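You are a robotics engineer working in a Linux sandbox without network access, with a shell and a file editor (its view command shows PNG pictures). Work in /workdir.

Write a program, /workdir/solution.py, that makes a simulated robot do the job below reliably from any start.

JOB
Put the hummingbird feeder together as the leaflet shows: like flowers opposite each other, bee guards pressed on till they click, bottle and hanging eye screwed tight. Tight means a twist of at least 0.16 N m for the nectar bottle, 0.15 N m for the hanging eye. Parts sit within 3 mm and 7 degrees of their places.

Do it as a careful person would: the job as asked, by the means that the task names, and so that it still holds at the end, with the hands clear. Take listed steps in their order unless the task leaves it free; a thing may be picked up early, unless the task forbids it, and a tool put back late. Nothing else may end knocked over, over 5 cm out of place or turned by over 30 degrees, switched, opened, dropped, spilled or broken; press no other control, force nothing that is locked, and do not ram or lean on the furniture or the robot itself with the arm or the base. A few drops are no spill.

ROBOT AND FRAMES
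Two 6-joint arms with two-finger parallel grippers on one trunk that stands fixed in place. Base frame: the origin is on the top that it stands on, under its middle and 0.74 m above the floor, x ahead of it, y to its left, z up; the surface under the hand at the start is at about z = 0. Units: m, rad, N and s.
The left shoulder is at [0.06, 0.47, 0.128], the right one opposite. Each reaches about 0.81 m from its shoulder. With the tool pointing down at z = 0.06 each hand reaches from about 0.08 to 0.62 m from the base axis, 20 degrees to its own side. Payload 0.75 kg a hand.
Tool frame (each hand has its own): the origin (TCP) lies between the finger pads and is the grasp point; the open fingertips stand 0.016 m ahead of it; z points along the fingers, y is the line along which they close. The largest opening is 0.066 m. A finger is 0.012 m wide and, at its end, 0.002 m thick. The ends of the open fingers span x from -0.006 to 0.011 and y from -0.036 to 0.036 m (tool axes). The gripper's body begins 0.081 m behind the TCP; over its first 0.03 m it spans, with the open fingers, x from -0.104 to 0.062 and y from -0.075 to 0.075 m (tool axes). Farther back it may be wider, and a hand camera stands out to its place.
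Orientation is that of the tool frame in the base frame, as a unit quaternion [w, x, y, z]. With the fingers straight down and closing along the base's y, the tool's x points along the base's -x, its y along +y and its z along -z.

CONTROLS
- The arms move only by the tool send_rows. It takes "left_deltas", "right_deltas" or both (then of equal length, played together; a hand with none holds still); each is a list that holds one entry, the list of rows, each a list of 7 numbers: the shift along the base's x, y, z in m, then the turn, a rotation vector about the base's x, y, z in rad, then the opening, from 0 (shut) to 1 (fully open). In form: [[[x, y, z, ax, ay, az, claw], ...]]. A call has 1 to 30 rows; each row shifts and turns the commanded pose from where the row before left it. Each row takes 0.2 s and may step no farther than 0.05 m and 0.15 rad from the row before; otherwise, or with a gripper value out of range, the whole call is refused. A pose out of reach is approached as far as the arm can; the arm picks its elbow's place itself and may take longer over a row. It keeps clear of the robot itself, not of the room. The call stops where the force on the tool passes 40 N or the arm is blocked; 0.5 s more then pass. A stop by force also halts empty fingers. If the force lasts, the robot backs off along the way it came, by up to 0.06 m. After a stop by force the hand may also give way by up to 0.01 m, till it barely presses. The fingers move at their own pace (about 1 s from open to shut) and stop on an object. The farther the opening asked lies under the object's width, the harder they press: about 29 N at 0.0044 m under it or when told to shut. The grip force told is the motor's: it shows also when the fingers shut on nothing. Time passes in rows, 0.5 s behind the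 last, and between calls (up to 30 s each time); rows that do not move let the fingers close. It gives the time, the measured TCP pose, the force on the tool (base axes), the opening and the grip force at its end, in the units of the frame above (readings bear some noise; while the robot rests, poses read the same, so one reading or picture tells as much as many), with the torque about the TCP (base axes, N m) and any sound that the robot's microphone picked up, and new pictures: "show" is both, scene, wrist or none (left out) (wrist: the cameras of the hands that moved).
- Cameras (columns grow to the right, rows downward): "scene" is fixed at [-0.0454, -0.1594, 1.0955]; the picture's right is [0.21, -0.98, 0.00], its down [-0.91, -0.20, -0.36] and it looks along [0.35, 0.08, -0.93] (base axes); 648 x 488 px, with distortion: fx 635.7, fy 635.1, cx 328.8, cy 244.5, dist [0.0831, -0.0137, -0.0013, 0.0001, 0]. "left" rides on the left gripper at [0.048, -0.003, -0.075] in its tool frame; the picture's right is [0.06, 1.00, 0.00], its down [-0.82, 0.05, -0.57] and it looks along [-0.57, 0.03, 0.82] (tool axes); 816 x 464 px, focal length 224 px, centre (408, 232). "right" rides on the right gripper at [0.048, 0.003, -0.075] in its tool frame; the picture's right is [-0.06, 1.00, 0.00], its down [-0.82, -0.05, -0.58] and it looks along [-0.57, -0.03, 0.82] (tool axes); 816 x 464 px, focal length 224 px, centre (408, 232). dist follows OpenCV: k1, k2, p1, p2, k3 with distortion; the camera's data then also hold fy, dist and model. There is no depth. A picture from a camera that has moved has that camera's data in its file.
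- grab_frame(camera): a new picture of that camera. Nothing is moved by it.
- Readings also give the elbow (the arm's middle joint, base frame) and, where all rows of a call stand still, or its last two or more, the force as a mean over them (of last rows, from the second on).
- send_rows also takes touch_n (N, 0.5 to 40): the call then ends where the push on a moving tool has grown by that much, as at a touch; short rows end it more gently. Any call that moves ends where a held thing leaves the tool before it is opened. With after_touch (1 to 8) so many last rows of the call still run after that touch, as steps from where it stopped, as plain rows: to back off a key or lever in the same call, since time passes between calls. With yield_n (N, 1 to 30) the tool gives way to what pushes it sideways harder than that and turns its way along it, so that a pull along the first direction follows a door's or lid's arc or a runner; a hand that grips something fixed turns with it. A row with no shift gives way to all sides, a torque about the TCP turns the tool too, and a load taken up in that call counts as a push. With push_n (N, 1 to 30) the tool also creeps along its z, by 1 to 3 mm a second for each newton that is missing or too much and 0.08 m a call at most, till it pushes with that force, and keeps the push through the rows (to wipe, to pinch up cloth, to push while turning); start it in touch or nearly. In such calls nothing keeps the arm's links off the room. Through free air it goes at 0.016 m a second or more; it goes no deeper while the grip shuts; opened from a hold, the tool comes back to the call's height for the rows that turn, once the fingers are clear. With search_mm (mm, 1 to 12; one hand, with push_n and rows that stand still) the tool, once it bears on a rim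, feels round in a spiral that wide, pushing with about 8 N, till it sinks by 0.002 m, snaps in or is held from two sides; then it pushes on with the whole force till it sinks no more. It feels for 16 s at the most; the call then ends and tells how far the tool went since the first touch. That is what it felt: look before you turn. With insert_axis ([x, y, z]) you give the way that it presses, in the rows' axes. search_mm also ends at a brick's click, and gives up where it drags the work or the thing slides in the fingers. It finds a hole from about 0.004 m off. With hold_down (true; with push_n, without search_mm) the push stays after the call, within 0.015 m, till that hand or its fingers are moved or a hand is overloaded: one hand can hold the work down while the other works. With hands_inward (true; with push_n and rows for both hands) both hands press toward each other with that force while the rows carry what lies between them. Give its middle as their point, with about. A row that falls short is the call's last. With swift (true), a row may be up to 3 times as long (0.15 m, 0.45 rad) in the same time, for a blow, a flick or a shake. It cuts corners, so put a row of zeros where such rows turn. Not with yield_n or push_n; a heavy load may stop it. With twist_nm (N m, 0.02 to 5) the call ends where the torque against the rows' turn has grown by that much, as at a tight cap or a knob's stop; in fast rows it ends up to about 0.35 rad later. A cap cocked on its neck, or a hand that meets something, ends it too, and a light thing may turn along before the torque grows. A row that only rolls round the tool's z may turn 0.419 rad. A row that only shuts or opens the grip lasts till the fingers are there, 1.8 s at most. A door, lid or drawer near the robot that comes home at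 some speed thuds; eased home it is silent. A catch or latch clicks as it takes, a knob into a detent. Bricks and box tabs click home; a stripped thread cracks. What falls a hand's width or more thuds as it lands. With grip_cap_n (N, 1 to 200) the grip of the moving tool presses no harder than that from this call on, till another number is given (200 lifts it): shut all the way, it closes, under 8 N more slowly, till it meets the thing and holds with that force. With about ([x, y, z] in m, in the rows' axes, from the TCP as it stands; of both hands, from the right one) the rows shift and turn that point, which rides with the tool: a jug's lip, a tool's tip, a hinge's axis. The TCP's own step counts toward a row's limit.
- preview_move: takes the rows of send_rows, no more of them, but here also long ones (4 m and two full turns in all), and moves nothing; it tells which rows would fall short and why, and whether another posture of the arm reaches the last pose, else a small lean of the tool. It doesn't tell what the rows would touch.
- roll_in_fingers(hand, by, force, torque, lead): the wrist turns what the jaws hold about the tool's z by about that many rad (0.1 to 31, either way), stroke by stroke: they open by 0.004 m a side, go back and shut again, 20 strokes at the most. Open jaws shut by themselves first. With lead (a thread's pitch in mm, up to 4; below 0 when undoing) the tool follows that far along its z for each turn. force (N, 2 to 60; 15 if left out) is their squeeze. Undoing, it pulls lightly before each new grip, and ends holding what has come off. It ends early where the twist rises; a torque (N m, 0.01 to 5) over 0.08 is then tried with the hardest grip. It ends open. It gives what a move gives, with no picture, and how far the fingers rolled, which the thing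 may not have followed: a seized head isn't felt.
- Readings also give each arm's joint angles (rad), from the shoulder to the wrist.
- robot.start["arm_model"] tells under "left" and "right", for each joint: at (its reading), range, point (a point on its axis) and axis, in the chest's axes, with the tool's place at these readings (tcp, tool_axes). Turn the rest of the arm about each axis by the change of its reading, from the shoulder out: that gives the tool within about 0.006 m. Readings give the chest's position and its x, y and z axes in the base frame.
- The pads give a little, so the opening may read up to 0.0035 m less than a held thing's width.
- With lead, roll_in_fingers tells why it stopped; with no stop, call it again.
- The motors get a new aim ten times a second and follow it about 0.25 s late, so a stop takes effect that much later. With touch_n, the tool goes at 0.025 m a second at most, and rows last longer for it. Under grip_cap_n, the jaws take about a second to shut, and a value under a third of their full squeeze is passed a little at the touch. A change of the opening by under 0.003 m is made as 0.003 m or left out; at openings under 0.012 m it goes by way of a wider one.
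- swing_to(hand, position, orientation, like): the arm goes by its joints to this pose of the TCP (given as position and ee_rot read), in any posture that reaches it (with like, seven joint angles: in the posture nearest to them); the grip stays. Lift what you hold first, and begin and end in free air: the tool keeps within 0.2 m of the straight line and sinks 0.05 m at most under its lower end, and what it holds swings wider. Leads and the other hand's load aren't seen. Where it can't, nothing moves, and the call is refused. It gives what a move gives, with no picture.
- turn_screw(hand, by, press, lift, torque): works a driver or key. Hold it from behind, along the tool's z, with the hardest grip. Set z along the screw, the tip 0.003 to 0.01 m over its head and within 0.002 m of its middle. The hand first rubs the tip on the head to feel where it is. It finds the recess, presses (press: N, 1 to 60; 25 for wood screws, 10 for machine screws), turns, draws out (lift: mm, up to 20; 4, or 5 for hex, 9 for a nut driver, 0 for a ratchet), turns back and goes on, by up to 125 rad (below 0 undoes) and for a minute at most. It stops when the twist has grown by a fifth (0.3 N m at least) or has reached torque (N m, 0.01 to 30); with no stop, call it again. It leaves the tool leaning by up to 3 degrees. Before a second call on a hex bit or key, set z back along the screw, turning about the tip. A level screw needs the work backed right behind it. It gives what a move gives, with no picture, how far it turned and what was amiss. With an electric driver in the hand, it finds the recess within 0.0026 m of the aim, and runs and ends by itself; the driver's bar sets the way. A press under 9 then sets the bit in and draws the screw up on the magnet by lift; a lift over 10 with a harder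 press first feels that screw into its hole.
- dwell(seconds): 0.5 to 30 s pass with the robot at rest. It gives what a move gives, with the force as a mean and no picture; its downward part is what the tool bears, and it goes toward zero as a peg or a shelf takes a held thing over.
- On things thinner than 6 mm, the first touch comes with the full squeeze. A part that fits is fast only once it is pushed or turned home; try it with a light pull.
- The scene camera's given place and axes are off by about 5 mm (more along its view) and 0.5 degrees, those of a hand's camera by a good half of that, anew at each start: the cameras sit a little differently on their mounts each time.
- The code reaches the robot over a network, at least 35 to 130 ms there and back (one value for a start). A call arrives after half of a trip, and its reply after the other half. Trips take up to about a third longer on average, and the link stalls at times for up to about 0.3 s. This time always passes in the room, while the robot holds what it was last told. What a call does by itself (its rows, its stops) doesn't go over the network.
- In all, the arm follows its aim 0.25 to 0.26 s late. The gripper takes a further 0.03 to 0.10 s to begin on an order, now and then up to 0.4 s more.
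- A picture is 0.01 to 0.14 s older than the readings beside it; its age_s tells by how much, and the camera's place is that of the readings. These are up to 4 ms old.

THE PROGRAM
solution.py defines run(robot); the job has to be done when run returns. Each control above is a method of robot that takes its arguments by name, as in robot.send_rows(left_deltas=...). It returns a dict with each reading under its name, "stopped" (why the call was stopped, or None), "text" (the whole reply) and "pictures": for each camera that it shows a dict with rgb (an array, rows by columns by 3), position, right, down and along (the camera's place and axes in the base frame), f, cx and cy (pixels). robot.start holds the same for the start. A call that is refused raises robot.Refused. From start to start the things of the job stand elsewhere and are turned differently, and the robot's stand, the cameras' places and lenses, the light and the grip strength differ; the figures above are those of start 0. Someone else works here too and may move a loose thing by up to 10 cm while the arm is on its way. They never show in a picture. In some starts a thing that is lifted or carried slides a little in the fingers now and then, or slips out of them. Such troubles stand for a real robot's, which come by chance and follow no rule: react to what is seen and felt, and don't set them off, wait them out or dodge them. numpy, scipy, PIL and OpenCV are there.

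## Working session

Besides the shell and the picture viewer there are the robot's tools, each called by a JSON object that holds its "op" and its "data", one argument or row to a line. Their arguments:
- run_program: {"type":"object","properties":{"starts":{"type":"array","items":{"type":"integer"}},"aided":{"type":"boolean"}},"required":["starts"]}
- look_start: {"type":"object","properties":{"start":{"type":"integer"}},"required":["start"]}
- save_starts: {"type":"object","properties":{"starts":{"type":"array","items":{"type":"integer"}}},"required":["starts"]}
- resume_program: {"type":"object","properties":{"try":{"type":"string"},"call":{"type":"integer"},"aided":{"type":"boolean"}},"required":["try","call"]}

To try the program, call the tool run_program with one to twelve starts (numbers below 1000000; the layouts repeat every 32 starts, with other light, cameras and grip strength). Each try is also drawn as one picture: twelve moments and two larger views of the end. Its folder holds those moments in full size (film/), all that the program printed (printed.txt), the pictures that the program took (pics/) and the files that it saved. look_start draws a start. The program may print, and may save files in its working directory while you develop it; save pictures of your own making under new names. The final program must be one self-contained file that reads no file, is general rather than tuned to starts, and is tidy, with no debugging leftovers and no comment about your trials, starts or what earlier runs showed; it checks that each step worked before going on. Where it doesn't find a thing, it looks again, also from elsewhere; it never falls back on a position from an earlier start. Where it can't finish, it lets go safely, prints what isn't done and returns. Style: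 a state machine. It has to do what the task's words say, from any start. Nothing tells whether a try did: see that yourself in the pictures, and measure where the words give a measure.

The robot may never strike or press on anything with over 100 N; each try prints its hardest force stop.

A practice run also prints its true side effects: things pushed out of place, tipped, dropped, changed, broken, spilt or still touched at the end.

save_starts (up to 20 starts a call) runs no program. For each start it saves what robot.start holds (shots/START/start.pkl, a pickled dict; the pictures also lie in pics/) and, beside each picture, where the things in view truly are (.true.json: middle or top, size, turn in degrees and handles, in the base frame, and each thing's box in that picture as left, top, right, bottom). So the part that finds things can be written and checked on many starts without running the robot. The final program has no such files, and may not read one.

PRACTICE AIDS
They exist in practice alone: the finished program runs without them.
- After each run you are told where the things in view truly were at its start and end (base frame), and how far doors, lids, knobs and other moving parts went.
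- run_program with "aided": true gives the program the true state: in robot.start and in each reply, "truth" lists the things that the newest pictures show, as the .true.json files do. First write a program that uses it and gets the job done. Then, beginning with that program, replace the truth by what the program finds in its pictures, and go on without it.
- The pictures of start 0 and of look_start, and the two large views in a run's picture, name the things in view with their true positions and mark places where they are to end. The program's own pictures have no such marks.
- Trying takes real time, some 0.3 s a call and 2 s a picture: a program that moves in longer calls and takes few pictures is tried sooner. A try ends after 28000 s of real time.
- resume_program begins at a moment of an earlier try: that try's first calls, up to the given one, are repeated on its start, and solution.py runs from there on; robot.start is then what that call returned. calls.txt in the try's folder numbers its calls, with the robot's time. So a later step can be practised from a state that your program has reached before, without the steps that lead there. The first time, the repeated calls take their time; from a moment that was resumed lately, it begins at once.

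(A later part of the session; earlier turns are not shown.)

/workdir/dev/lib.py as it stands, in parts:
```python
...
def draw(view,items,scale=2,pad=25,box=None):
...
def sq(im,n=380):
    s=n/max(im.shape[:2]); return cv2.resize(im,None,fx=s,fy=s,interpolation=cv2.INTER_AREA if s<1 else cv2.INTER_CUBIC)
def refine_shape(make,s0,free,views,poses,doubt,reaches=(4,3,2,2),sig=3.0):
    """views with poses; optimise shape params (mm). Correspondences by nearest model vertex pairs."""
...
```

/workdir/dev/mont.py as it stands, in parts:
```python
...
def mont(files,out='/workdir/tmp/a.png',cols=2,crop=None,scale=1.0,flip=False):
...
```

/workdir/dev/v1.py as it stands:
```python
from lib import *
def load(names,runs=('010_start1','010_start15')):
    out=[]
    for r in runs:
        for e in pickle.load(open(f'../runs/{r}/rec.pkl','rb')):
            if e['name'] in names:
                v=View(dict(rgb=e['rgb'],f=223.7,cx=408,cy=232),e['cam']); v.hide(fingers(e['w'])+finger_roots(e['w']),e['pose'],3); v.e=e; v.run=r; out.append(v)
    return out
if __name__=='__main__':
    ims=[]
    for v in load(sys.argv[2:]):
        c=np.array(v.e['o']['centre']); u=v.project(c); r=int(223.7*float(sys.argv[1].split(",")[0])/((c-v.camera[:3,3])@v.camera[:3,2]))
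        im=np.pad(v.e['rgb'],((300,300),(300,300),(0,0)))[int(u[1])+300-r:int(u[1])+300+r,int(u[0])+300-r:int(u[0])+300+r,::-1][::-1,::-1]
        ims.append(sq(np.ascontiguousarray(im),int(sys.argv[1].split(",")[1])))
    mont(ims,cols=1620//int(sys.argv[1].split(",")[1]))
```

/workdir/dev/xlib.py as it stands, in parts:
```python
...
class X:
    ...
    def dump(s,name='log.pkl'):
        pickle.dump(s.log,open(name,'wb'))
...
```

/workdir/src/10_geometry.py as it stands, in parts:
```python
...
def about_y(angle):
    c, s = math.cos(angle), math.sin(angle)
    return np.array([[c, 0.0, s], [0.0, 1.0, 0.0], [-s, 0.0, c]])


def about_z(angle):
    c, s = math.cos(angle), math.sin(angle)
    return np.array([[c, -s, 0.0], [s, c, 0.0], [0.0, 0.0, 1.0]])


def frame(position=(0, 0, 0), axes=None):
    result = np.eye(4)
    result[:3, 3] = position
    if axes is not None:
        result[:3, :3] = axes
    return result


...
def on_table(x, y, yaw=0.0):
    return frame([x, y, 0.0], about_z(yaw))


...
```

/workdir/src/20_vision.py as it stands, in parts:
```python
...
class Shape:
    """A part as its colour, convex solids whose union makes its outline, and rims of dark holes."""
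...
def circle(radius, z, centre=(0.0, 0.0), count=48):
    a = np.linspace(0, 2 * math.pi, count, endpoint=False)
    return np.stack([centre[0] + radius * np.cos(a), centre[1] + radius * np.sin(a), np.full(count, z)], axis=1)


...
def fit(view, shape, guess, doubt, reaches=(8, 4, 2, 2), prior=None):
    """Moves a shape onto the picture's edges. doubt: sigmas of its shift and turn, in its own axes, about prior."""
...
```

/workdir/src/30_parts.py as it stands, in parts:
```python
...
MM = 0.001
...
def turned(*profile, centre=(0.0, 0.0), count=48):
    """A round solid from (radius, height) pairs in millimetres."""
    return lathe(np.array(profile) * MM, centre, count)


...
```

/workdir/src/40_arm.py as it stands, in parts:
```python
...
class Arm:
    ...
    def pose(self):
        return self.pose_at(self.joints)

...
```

View /workdir/tmp/b.png

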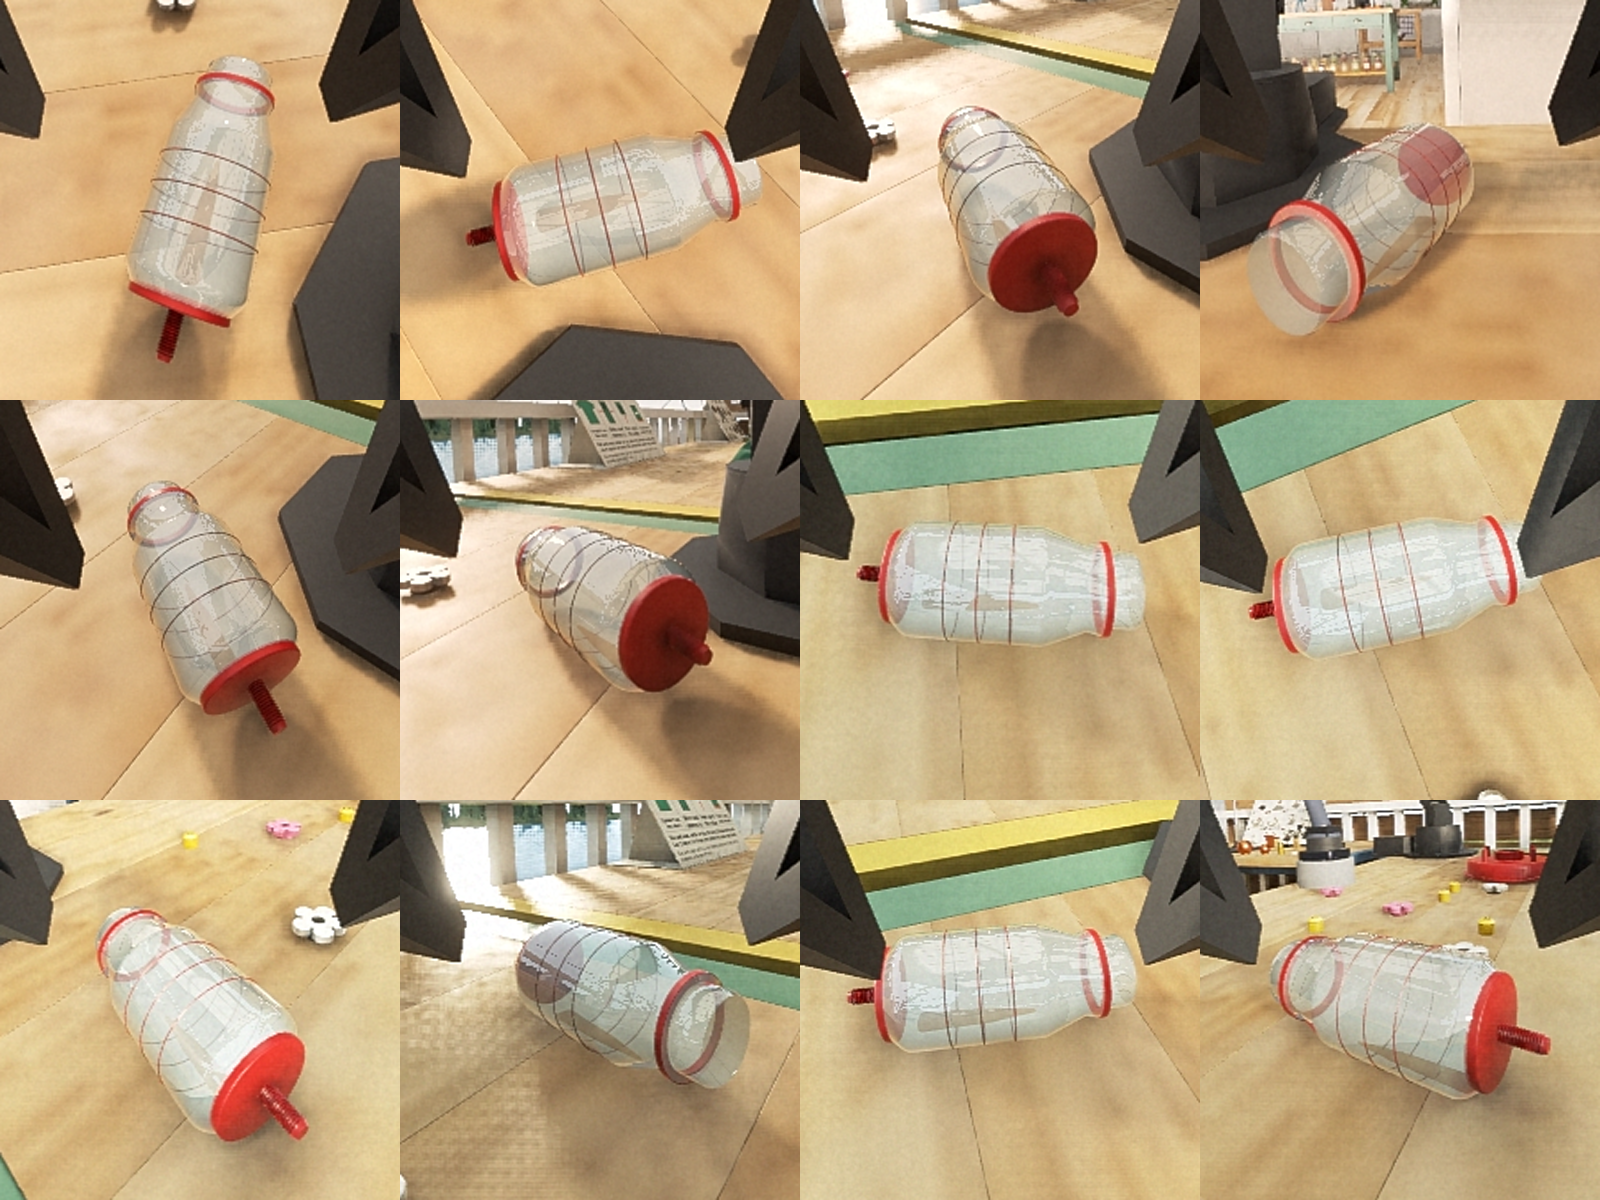

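View /workdir/tmp/a.png

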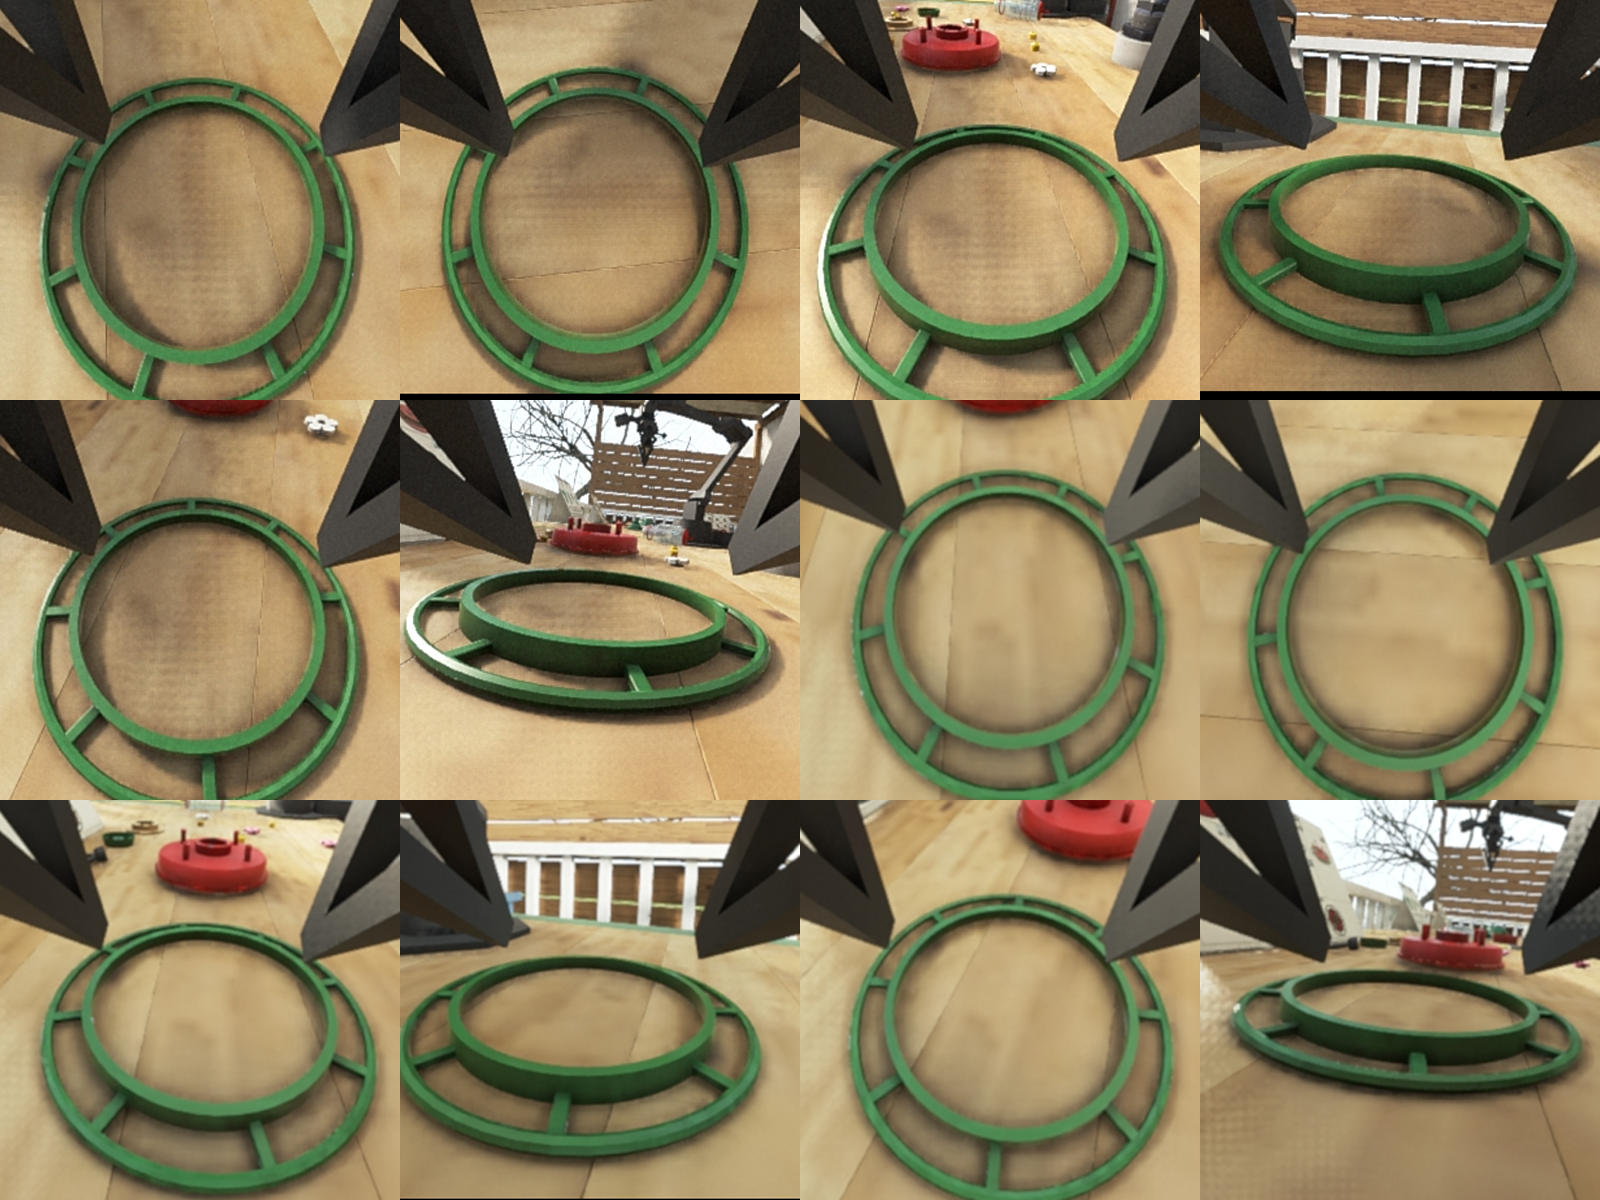

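```bash
cd /workdir/dev; cat > g6.py <<'EOF'
from v1 import *
def polar(r,a): return np.array([r*math.cos(a),r*math.sin(a),0.0])*MM
def band(profile,count=24,sub=3):
    return [np.array([polar(r,a)+[0,0,z*MM] for r,z in profile for a in np.linspace(k,k+1,sub)*2*math.pi/count]) for k in range(count)]
def flower(s,col='pink'):
    return Shape(col,[turned((s['pr'],s['p0']),(s['pr'],s['p1']),centre=polar(s['pc'],a),count=14) for a in np.radians(np.arange(5)*72)]+[turned((s['hr'],s['p0']),(s['hr'],s['h1']),count=20)],[circle(s['hole']*MM,s['h1']*MM,count=16)])
def guard(s): return Shape('yellow',[turned((s['r'],s['z0']),(s['r'],s['h']),(s['rt'],14.5),count=24)])
def moat(s): return Shape('green',[turned((s['r0'],s['z0']),(s['r1'],s['h']))],[circle(s['hole']*MM,s['hub']*MM,count=16)])
def ring(s): return Shape('green',band([(s['ri'],0),(s['ri'],s['h']),(s['ro'],s['h']),(s['ro'],0)])+band([(s['rr']+s['rt']*math.cos(a),s['rz']+s['rt']*math.sin(a)) for a in np.radians(np.arange(6)*60)])+[np.array([[r,y,z] for r in (s['ro'],s['rr']) for y in (-s['sw'],s['sw']) for z in (s['s0'],s['s1'])])*MM@about_z(a).T for a in np.radians(np.arange(8)*45+SP)])
def eye(s): return Shape('black',[turned((s['r'],s['z0']),(s['r'],s['h']),(s['r2'],s['h2']),count=24)]+[p[:,[0,2,1]]+[0,0,s['c']*MM] for p in band([(s['R']+s['t']*math.cos(a),s['t']*math.sin(a)) for a in np.radians(np.arange(8)*45)],12,2)])
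def bottle(s): return Shape('red',[turned((s['cr'],s['c0']),(s['cr'],s['c1'])),turned((s['sr'],s['c1']),(s['sr'],s['top']),count=16),turned((s['br'],s['b0']),(s['br'],s['b1']))])
def glass(s): return Shape('white',[turned((s['nr'],s['n0']),(s['nr'],16)),turned((s['r1'],20),(s['r1'],s['z1'])),turned((s['r1'],s['z1']),(s['r'],s['z2']),(s['r'],s['z3']),(24,115))])
SP=22.5
def flat(o): return on_table(*o['centre'][:2],math.radians(o['yaw']))
def lying(o,mid): R=about_z(math.radians(o['yaw']))@about_y(math.radians(o['tilt'])); return frame(np.array(o['centre'])-R[:,2]*mid,R)
JOBS=dict(
 flower=(['pink flower'],flower,dict(pr=6.5,pc=12,p0=6,p1=11.5,hr=9,h1=12,hole=4.5),flat,[.01,.01,.0003,.005,.005,.4]),
 guard=(['bee guard'],guard,dict(r=8,z0=0,h=10.5,rt=4.5),flat,[.01,.01,.0003,.005,.005,.001]),
 moat=(['ant moat'],moat,dict(r0=25.5,r1=28,h=17,z0=0,hole=4.2,hub=9),flat,[.01,.01,.0003,.005,.005,.001]),
 ring=(['perch ring'],ring,dict(ri=73.5,ro=80,h=12,rr=97,rt=3,rz=4,sw=2.5,s0=2,s1=6),flat,[.01,.01,.0003,.003,.003,.2]),
 eye=(['hanging eye'],eye,dict(r=11.5,z0=0,h=12,r2=8,h2=16,c=30,R=14.5,t=3.7),lambda o:lying(o,.024)@frame(axes=about_z(math.pi/2)),[.005]*3+[.1]*3),
 bottle=(['nectar bottle'],bottle,dict(cr=24,c0=115,c1=119,sr=3.5,top=141,br=22.5,b0=15,b1=19),lambda o:lying(o,.0705),[.005]*3+[.05,.05,.001]),
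 glass=(['nectar bottle'],glass,dict(nr=18,n0=0,r1=21,z1=28,r=29,z2=48,z3=108),lambda o:lying(o,.0705),[.0001]*3+[.0005,.0005,.001]))
if __name__=='__main__':
  for job in sys.argv[1:]:
    names,make,s0,place,doubt=JOBS[job]; V=load(names); P=[]
    for v in V:
        cal=pickle.load(open(f'../runs/{v.run}/cal.pkl','rb')); side='left' if job in('ring','eye') else 'right'
        T=place(v.e['o'])
        dq={('010_start1','right'):-.0275,('010_start1','left'):-.006}.get((v.run,side),0)
        if dq: S=np.array([.06,.47 if side=='left' else -.47,0]); T=frame(S,about_z(dq*(1 if side=='right' else -1)))@frame(-S)@T
        if job=='glass': sb=pickle.load(open('../tmp/s_bottle.pkl','rb')); T=fit(v,bottle(sb),T,JOBS['bottle'][4],(16,10,6,4,3,2)).pose
        else: T=fit(v,make(s0),T,doubt,(16,10,6,4,3,2)).pose
        P.append(T)
    s=refine_shape(make,s0,list(s0),V,P,doubt,(4,3,3,2,2,2),sig=2.0); pickle.dump(s,open(f'../tmp/s_{job}.pkl','wb'))
    F=[fit(v,make(s),p,doubt,(3,2,2)) for v,p in zip(V,P)]; print(job,np.round([f.agreement for f in F],2))
    print((np.array([f.pose[:3,3] for f in F])*1000).round(1).T)
    mont([sq(draw(v,[(make(s),f.pose)],4 if job in('flower','guard','moat','eye') else 2,8),270) for v,f in zip(V,F)],out=f'../tmp/{job}.png',cols=6)
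  mont([cv2.imread(f'../tmp/{j}.png') for j in sys.argv[1:]],cols=1)
EOF
time python3 g6.py flower guard moat
```

```text
{'pr': '6.85+-0.07', 'pc': '11.55+-0.10', 'p0': '5.69+-0.53', 'p1': '11.63+-0.45', 'hr': '10.93+-0.33', 'h1': '11.84+-0.46', 'hole': '4.86+-0.08'}
flower [0.94 0.98 0.95 0.94 0.97 0.8 ]
[[ 463.4  463.3  463.1  464.6  464.1  464.5]
 [-382.3 -381.7 -381.8 -381.6 -382.  -382.2]
 [   0.3    0.    -0.1   -0.    -0.1   -0. ]]
{'r': '7.81+-0.06', 'z0': '-0.70+-0.40', 'h': '10.82+-0.40', 'rt': '3.55+-0.45'}
guard [1.   1.   0.82 0.87 1.   0.84 1.   1.   1.   1.   0.93 0.88]
[[ 172.8  172.6  173.3  175.3  172.8  175.4  327.3  327.2  327.2  332.1  327.8  327.8]
 [-141.6 -141.2 -140.9 -141.7 -141.4 -140.4 -223.  -223.4 -221.4 -218.1 -221.8 -233.7]
 [  -0.2   -0.    -0.2   -0.2    0.1   -0.2    0.1    0.1    0.    -0.1    0.1    0.2]]
{'r0': '23.42+-0.14', 'r1': '27.57+-0.09', 'h': '17.53+-0.29', 'z0': '0.50+-0.37', 'hole': '4.52+-0.07', 'hub': '11.02+-0.32'}
moat [1.   1.   0.93 0.88 0.75 0.95 1.   0.05 0.93 0.97 0.76 0.96]
[[ 392.1  392.3  393.5  391.7  391.7  393.4  469.4  456.7  469.5  470.6  469.9  470.8]
 [-337.8 -337.5 -338.8 -339.1 -338.1 -338.8  -35.2  -21.6  -34.4  -35.2  -34.7  -35.4]
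 [  -1.    -0.5    0.1   -0.6   -0.7   -0.4    0.5   -0.    -0.4   -0.2   -0.2    0.1]]
real	0m3.667s
user	0m3.629s
sys	0m0.273s
```

View /workdir/tmp/a.png

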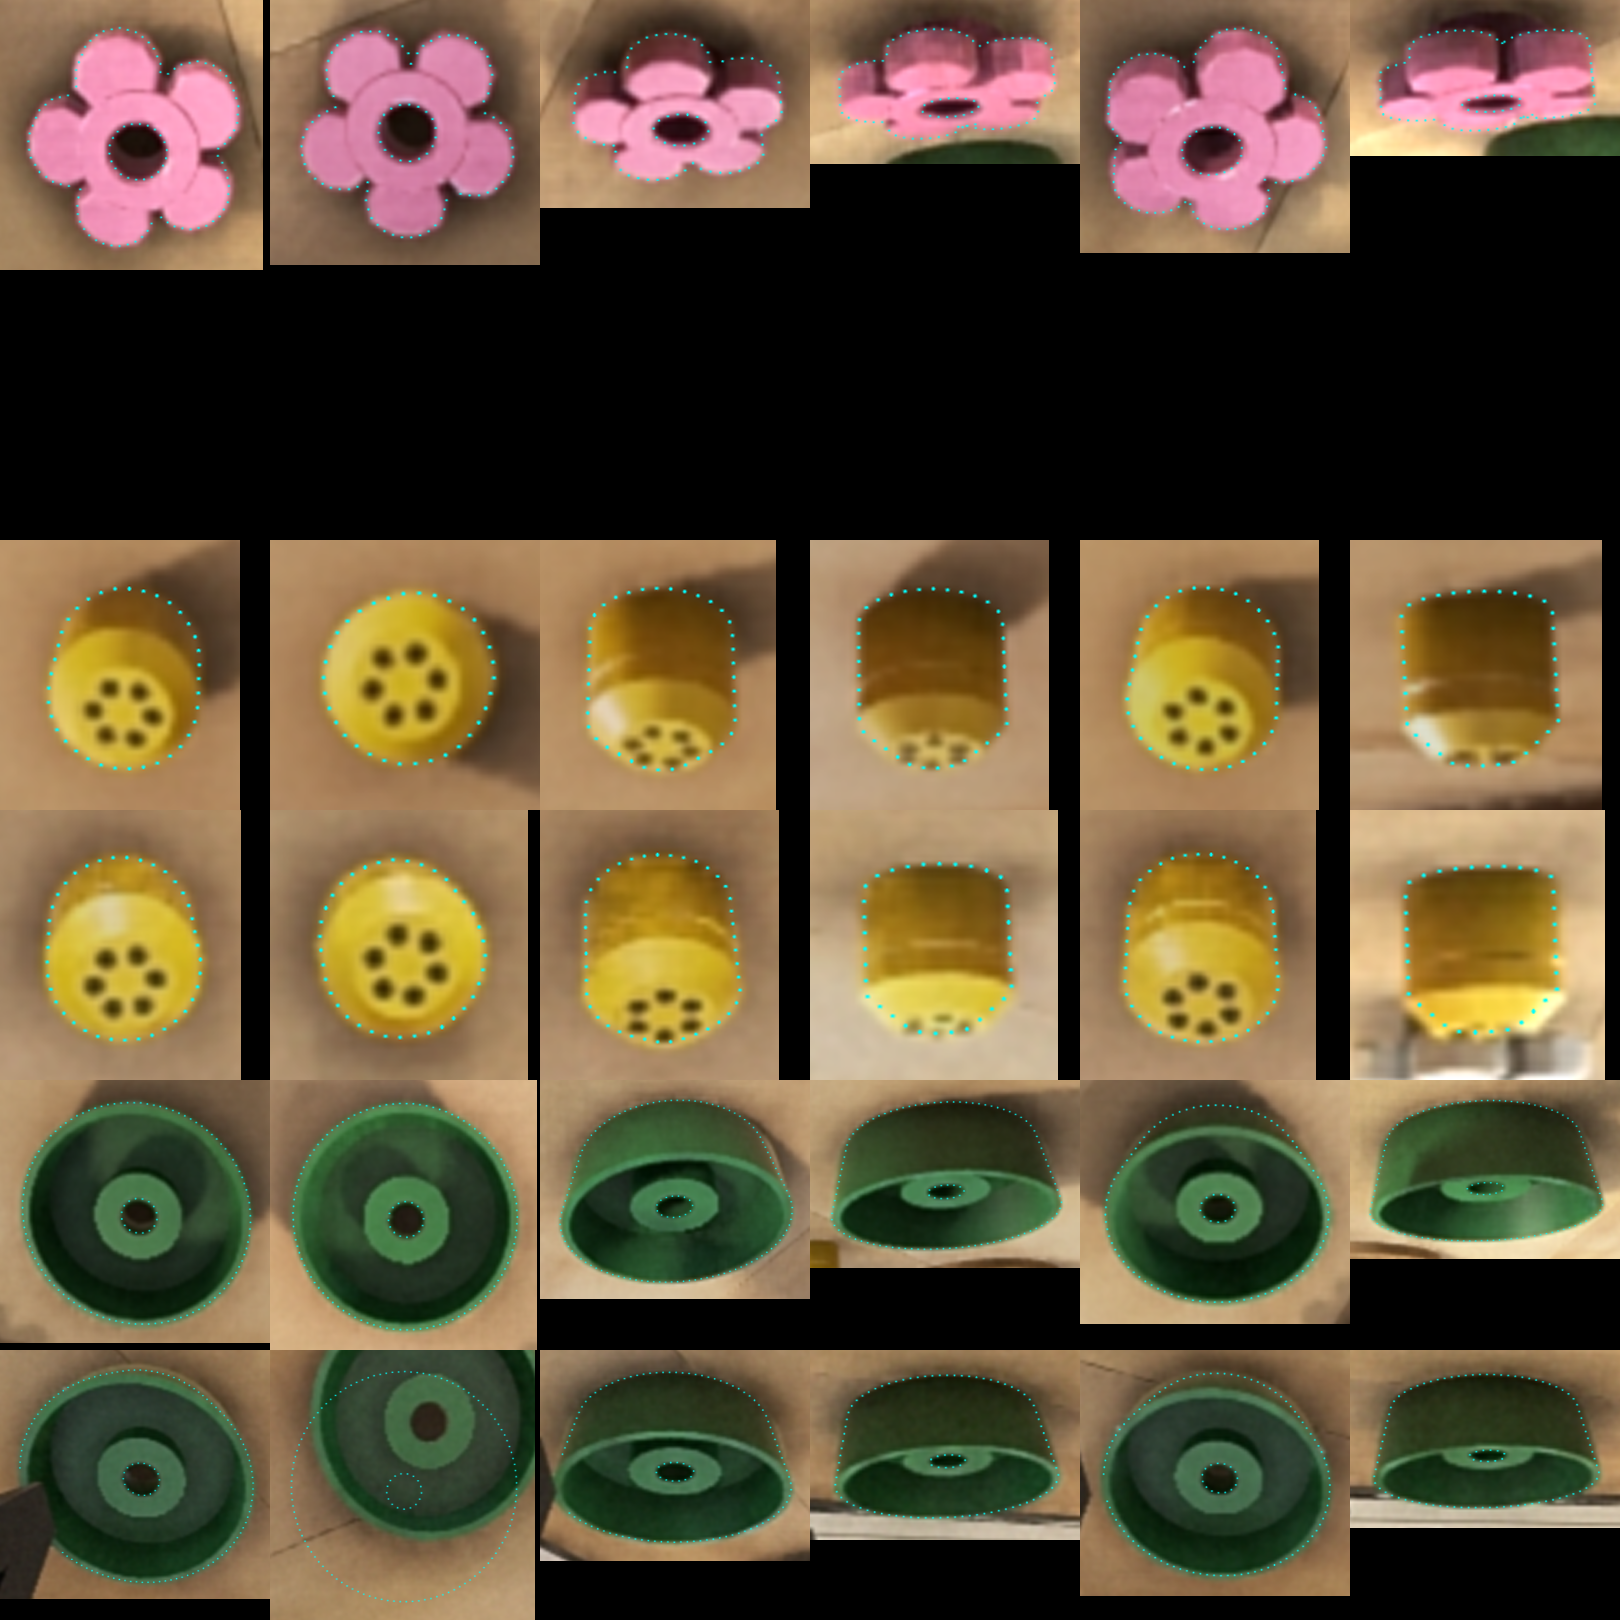

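```bash
cd /workdir/dev; time python3 g6.py ring eye bottle glass
```

```text
{'ri': '75.05+-0.05', 'ro': '78.85+-0.06', 'h': '11.25+-0.07', 'rr': '98.29+-0.06', 'rt': '2.65+-0.01', 'rz': '1.95+-0.06', 'sw': '0.80+-0.38', 's0': '-0.99+-0.10', 's1': '3.96+-0.10'}
ring [0.75 0.71 0.65 0.74 0.71 0.6  0.74 0.67 0.74 0.74 0.72 0.76]
[[278.7 279.3 279.2 279.1 278.9 278.9 296.3 296.1 295.8 294.9 296.8 296.4]
 [309.1 309.1 307.7 311.4 307.5 305.2 337.5 338.5 336.7 339.6 336.7 335.5]
 [ -2.4  -2.2  -1.7  -0.8  -1.5  -1.7  -1.2  -0.6  -0.2  -0.2  -0.1  -0.9]]
{'r': '12.32+-0.59', 'z0': '-0.39+-1.55', 'h': '11.69+-1.83', 'r2': '8.25+-0.43', 'h2': '16.12+-1.12', 'c': '30.63+-1.07', 'R': '13.84+-0.21', 't': '3.55+-0.07'}
eye [0.25 0.55 0.54 0.57 0.55 0.33 0.57 0.48]
[[346.7 342.3 487.7 479.5 480.9 483.2 485.1 479.5]
 [-89.3 -84.5  53.5  51.1  48.1  60.   51.9  69.7]
 [  6.8   2.1   2.6   5.9   5.6  10.7   1.6   8.3]]
{'cr': '22.62+-0.20', 'c0': '117.00+-0.84', 'c1': '120.30+-0.81', 'sr': '3.43+-0.08', 'top': '138.75+-0.85', 'br': '22.37+-0.24', 'b0': '14.99+-0.97', 'b1': '18.01+-1.00'}
bottle [0.77 0.51 0.62 0.4  0.71 0.61 0.56 0.48 0.77 0.24 0.52 0.76]
[[ 218.5  219.6  217.5  222.9  218.4  217.7  250.9  250.3  253.1  248.1  251.5  252.6]
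 [-372.1 -372.3 -370.1 -371.  -371.  -369.  -414.1 -414.9 -416.8 -411.3 -413.4 -418.2]
 [  32.9   33.7   31.7   31.5   32.9   32.7   34.7   34.9   35.2   33.6   34.3   34.4]]
{'nr': '18.00+-2.00', 'n0': '0.00+-2.00', 'r1': '21.00+-2.00', 'z1': '28.00+-2.00', 'r': '29.00+-2.00', 'z2': '48.00+-2.00', 'z3': '108.00+-2.00'}
glass [0.18 0.15 0.1  0.21 0.13 0.09 0.36 0.23 0.17 0.29 0.28 0.17]
[[ 218.5  218.6  217.7  222.7  218.5  217.9  251.4  250.3  253.   248.9  252.2  252.6]
 [-371.9 -369.6 -369.8 -371.1 -370.8 -369.  -410.4 -414.7 -416.7 -412.3 -408.9 -417.9]
 [  32.9   26.8   31.6   31.3   32.7   32.1   35.1   34.    35.    33.1   33.2   34.3]]
real	0m15.227s
user	0m15.161s
sys	0m0.303s
```

View /workdir/tmp/a.png

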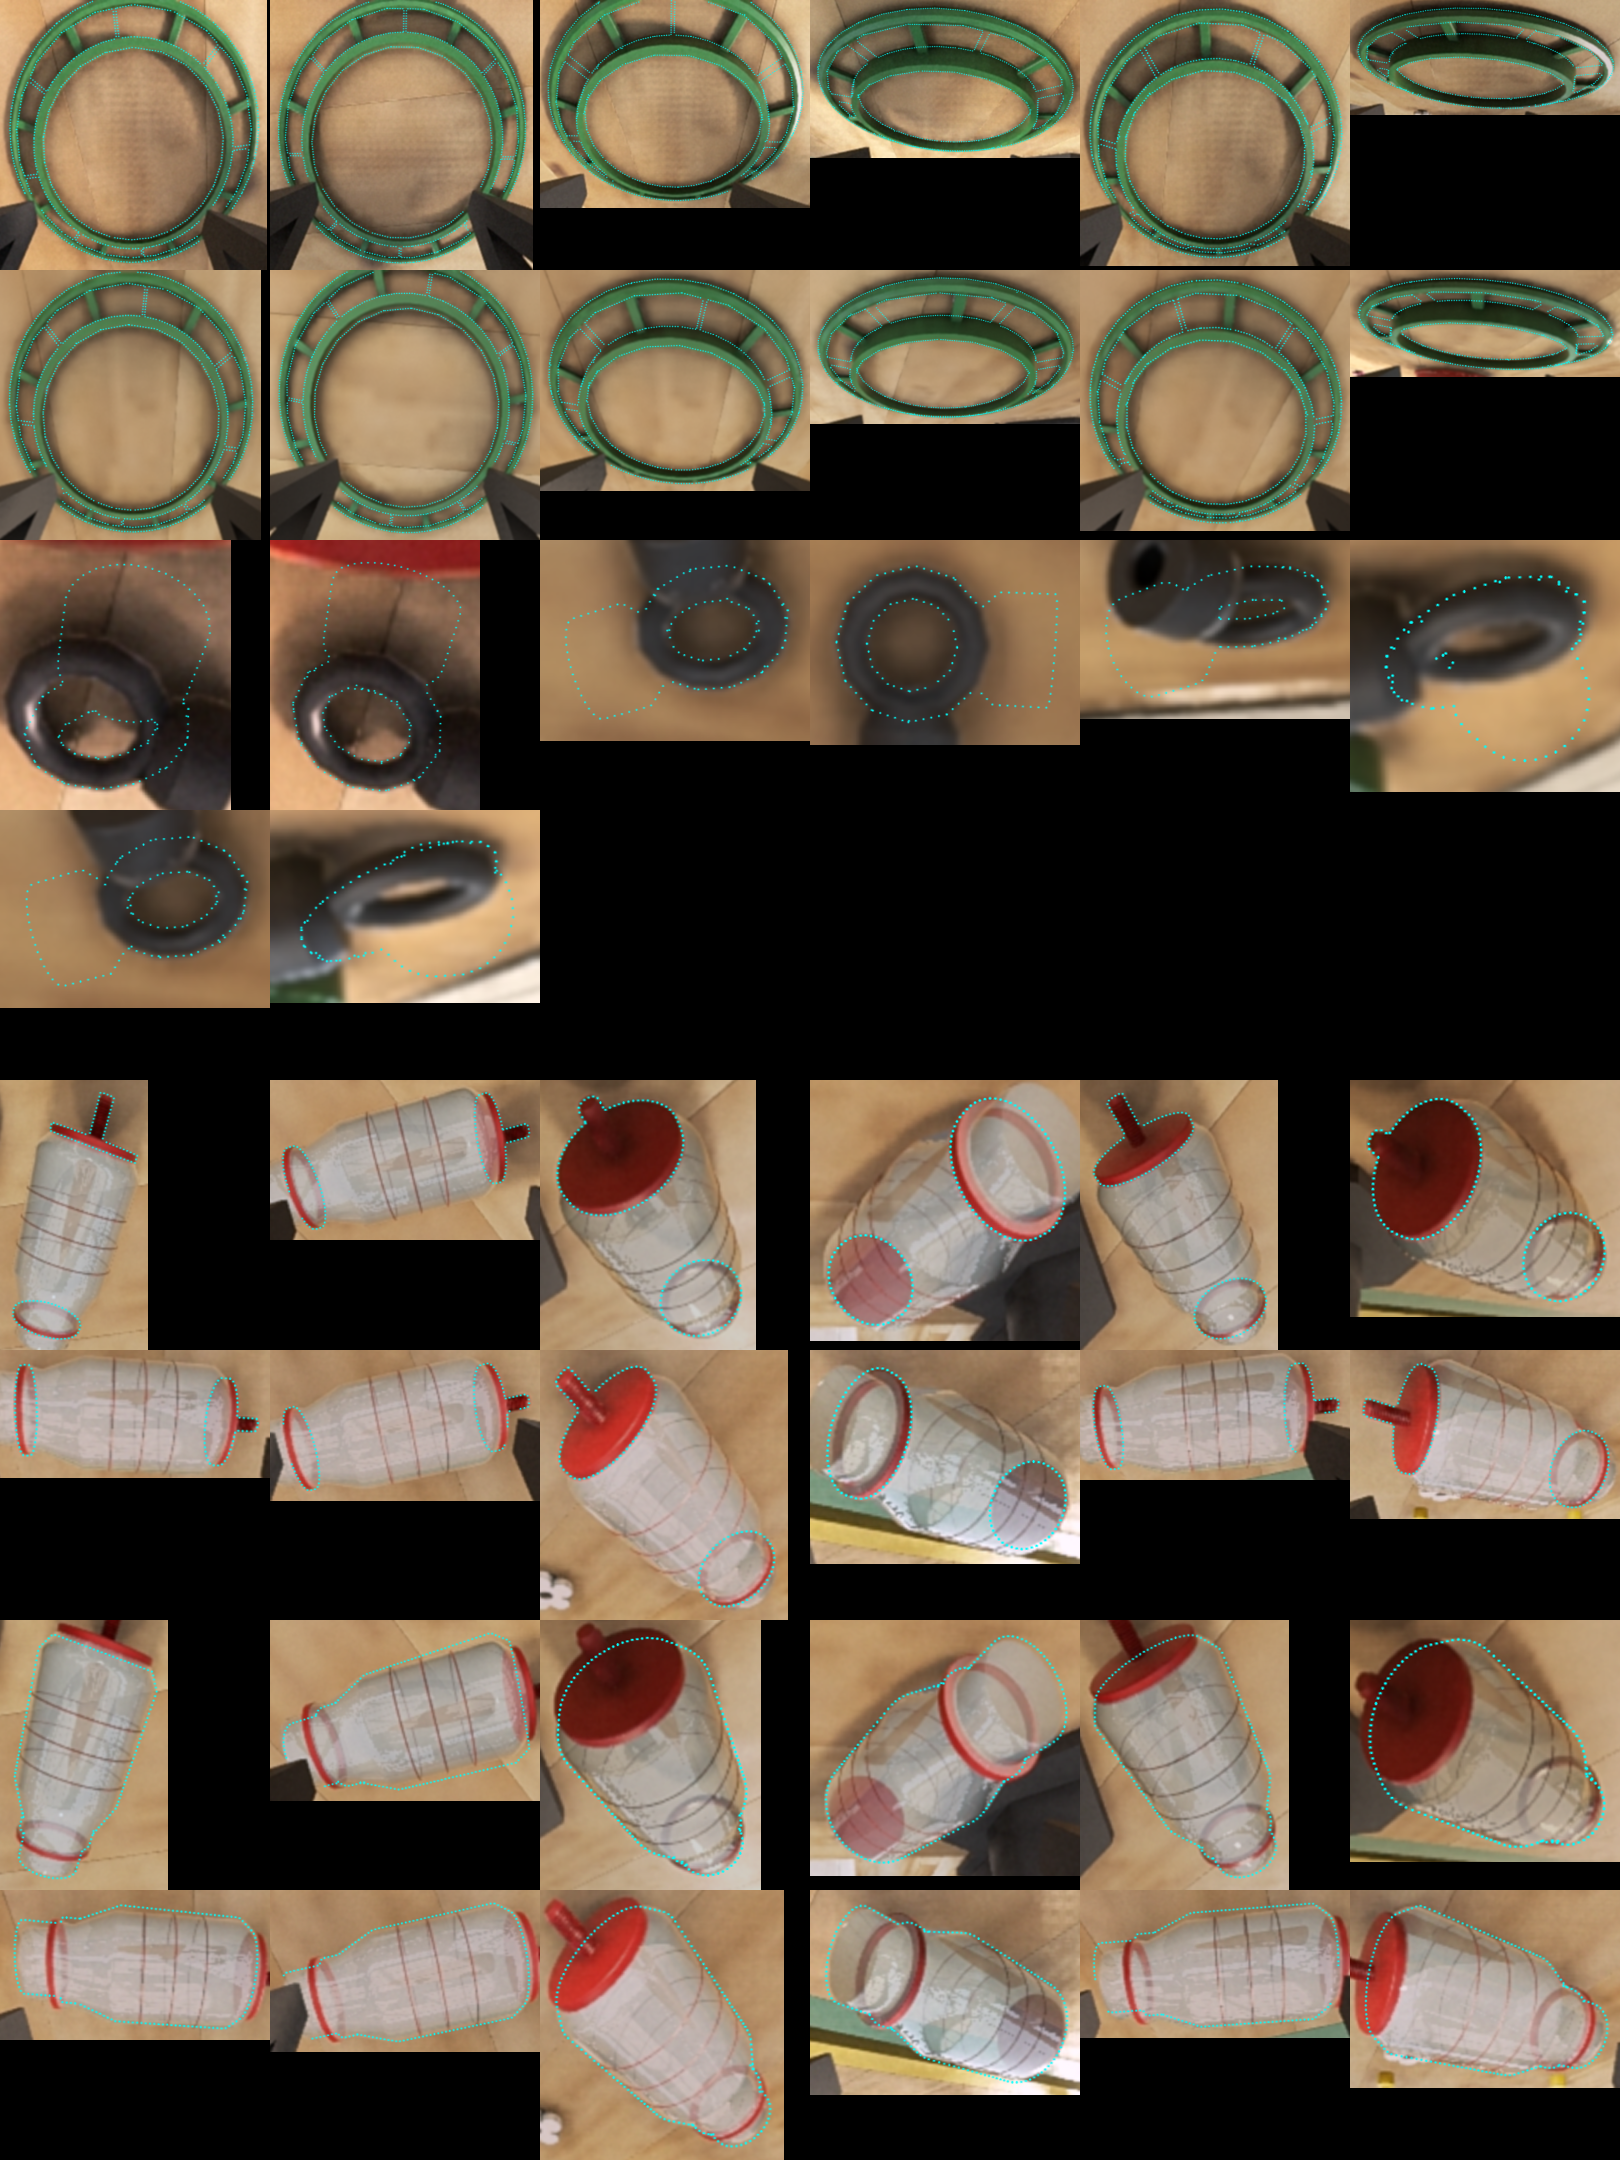

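```bash
cd /workdir/dev; python3 - <<'EOF'
s=open('g6.py').read()
s=s.replace("SP=22.5","SP=0")
s=s.replace("lambda o:lying(o,.024)@frame(axes=about_z(math.pi/2))","lambda o:lying(dict(o,yaw=o['yaw']+EY),.024)@frame(axes=about_z(math.pi/2))").replace("SP=0","SP=0; import os; EY=int(os.environ.get('EY',-90))")
s=s.replace("[.005]*3+[.05,.05,.001]","[.0003,.005,.005,.05,.01,.001]").replace("dict(cr=24,c0=115,c1=119,sr=3.5,top=141,br=22.5,b0=15,b1=19)","dict(cr=23,c0=118,c1=122,sr=3.5,top=141,br=23,b0=15,b1=18)")
s=s.replace("s=refine_shape(make,s0,list(s0)","s=refine_shape(make,s0,[k for k in s0 if k!='top']")
s=s.replace("4 if job in('flower','guard','moat','eye') else 2,8),270)","4 if job in('flower','guard','moat','eye') else 3,8),400)").replace("cols=6","cols=4").replace("for v,f in zip(V,F)],out","for v,f in list(zip(V,F))[:8 if job=='eye' else 4]],out")
open('g6.py','w').write(s)
EOF
python3 g6.py ring eye bottle
```

```text
{'ri': '75.00+-0.05', 'ro': '78.76+-0.06', 'h': '11.42+-0.07', 'rr': '98.23+-0.06', 'rt': '2.64+-0.01', 'rz': '2.07+-0.06', 'sw': '2.62+-0.05', 's0': '0.49+-0.08', 's1': '3.66+-0.08'}
ring [0.86 0.79 0.77 0.85 0.83 0.67 0.87 0.78 0.84 0.86 0.82 0.87]
[[278.7 279.4 279.2 279.1 279.  278.7 296.3 296.  295.7 294.9 296.8 296.2]
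 [309.  309.  307.7 311.3 307.6 305.5 337.5 338.3 336.9 339.5 336.8 335.7]
 [ -2.2  -2.1  -1.7  -0.9  -1.4  -1.8  -1.   -0.6  -0.1  -0.3  -0.   -0.9]]
{'r': '11.37+-0.16', 'z0': '-0.76+-0.89', 'h': '10.93+-0.93', 'r2': '7.53+-0.55', 'h2': '17.18+-1.00', 'c': '30.62+-0.93', 'R': '13.98+-0.18', 't': '3.53+-0.05'}
eye [0.82 0.78 0.96 0.97 0.85 0.71 0.93 0.63]
[[ 373.5  373.6  445.   439.9  444.9  443.8  445.8  440.2]
 [-116.1 -116.5   67.7   66.5   68.    60.7   68.    71.7]
 [   9.1    7.9    9.6    6.1   12.3   11.6    8.2   16.5]]
{'cr': '23.08+-0.11', 'c0': '119.19+-0.21', 'c1': '122.17+-0.16', 'sr': '3.50+-0.07', 'br': '22.82+-0.15', 'b0': '14.66+-0.28', 'b1': '17.40+-0.46'}
bottle [0.77 0.52 0.62 0.4  0.72 0.61 0.54 0.47 0.77 0.25 0.51 0.73]
[[ 220.3  220.6  220.1  220.2  220.3  220.3  249.9  249.4  249.9  251.5  250.1  250.3]
 [-372.8 -372.7 -372.4 -371.5 -373.  -372.9 -415.9 -415.  -414.6 -417.  -416.  -414.4]
 [  29.7   30.1   30.2   30.    30.    30.3   30.3   30.3   30.8   30.3   30.4   31. ]]
```

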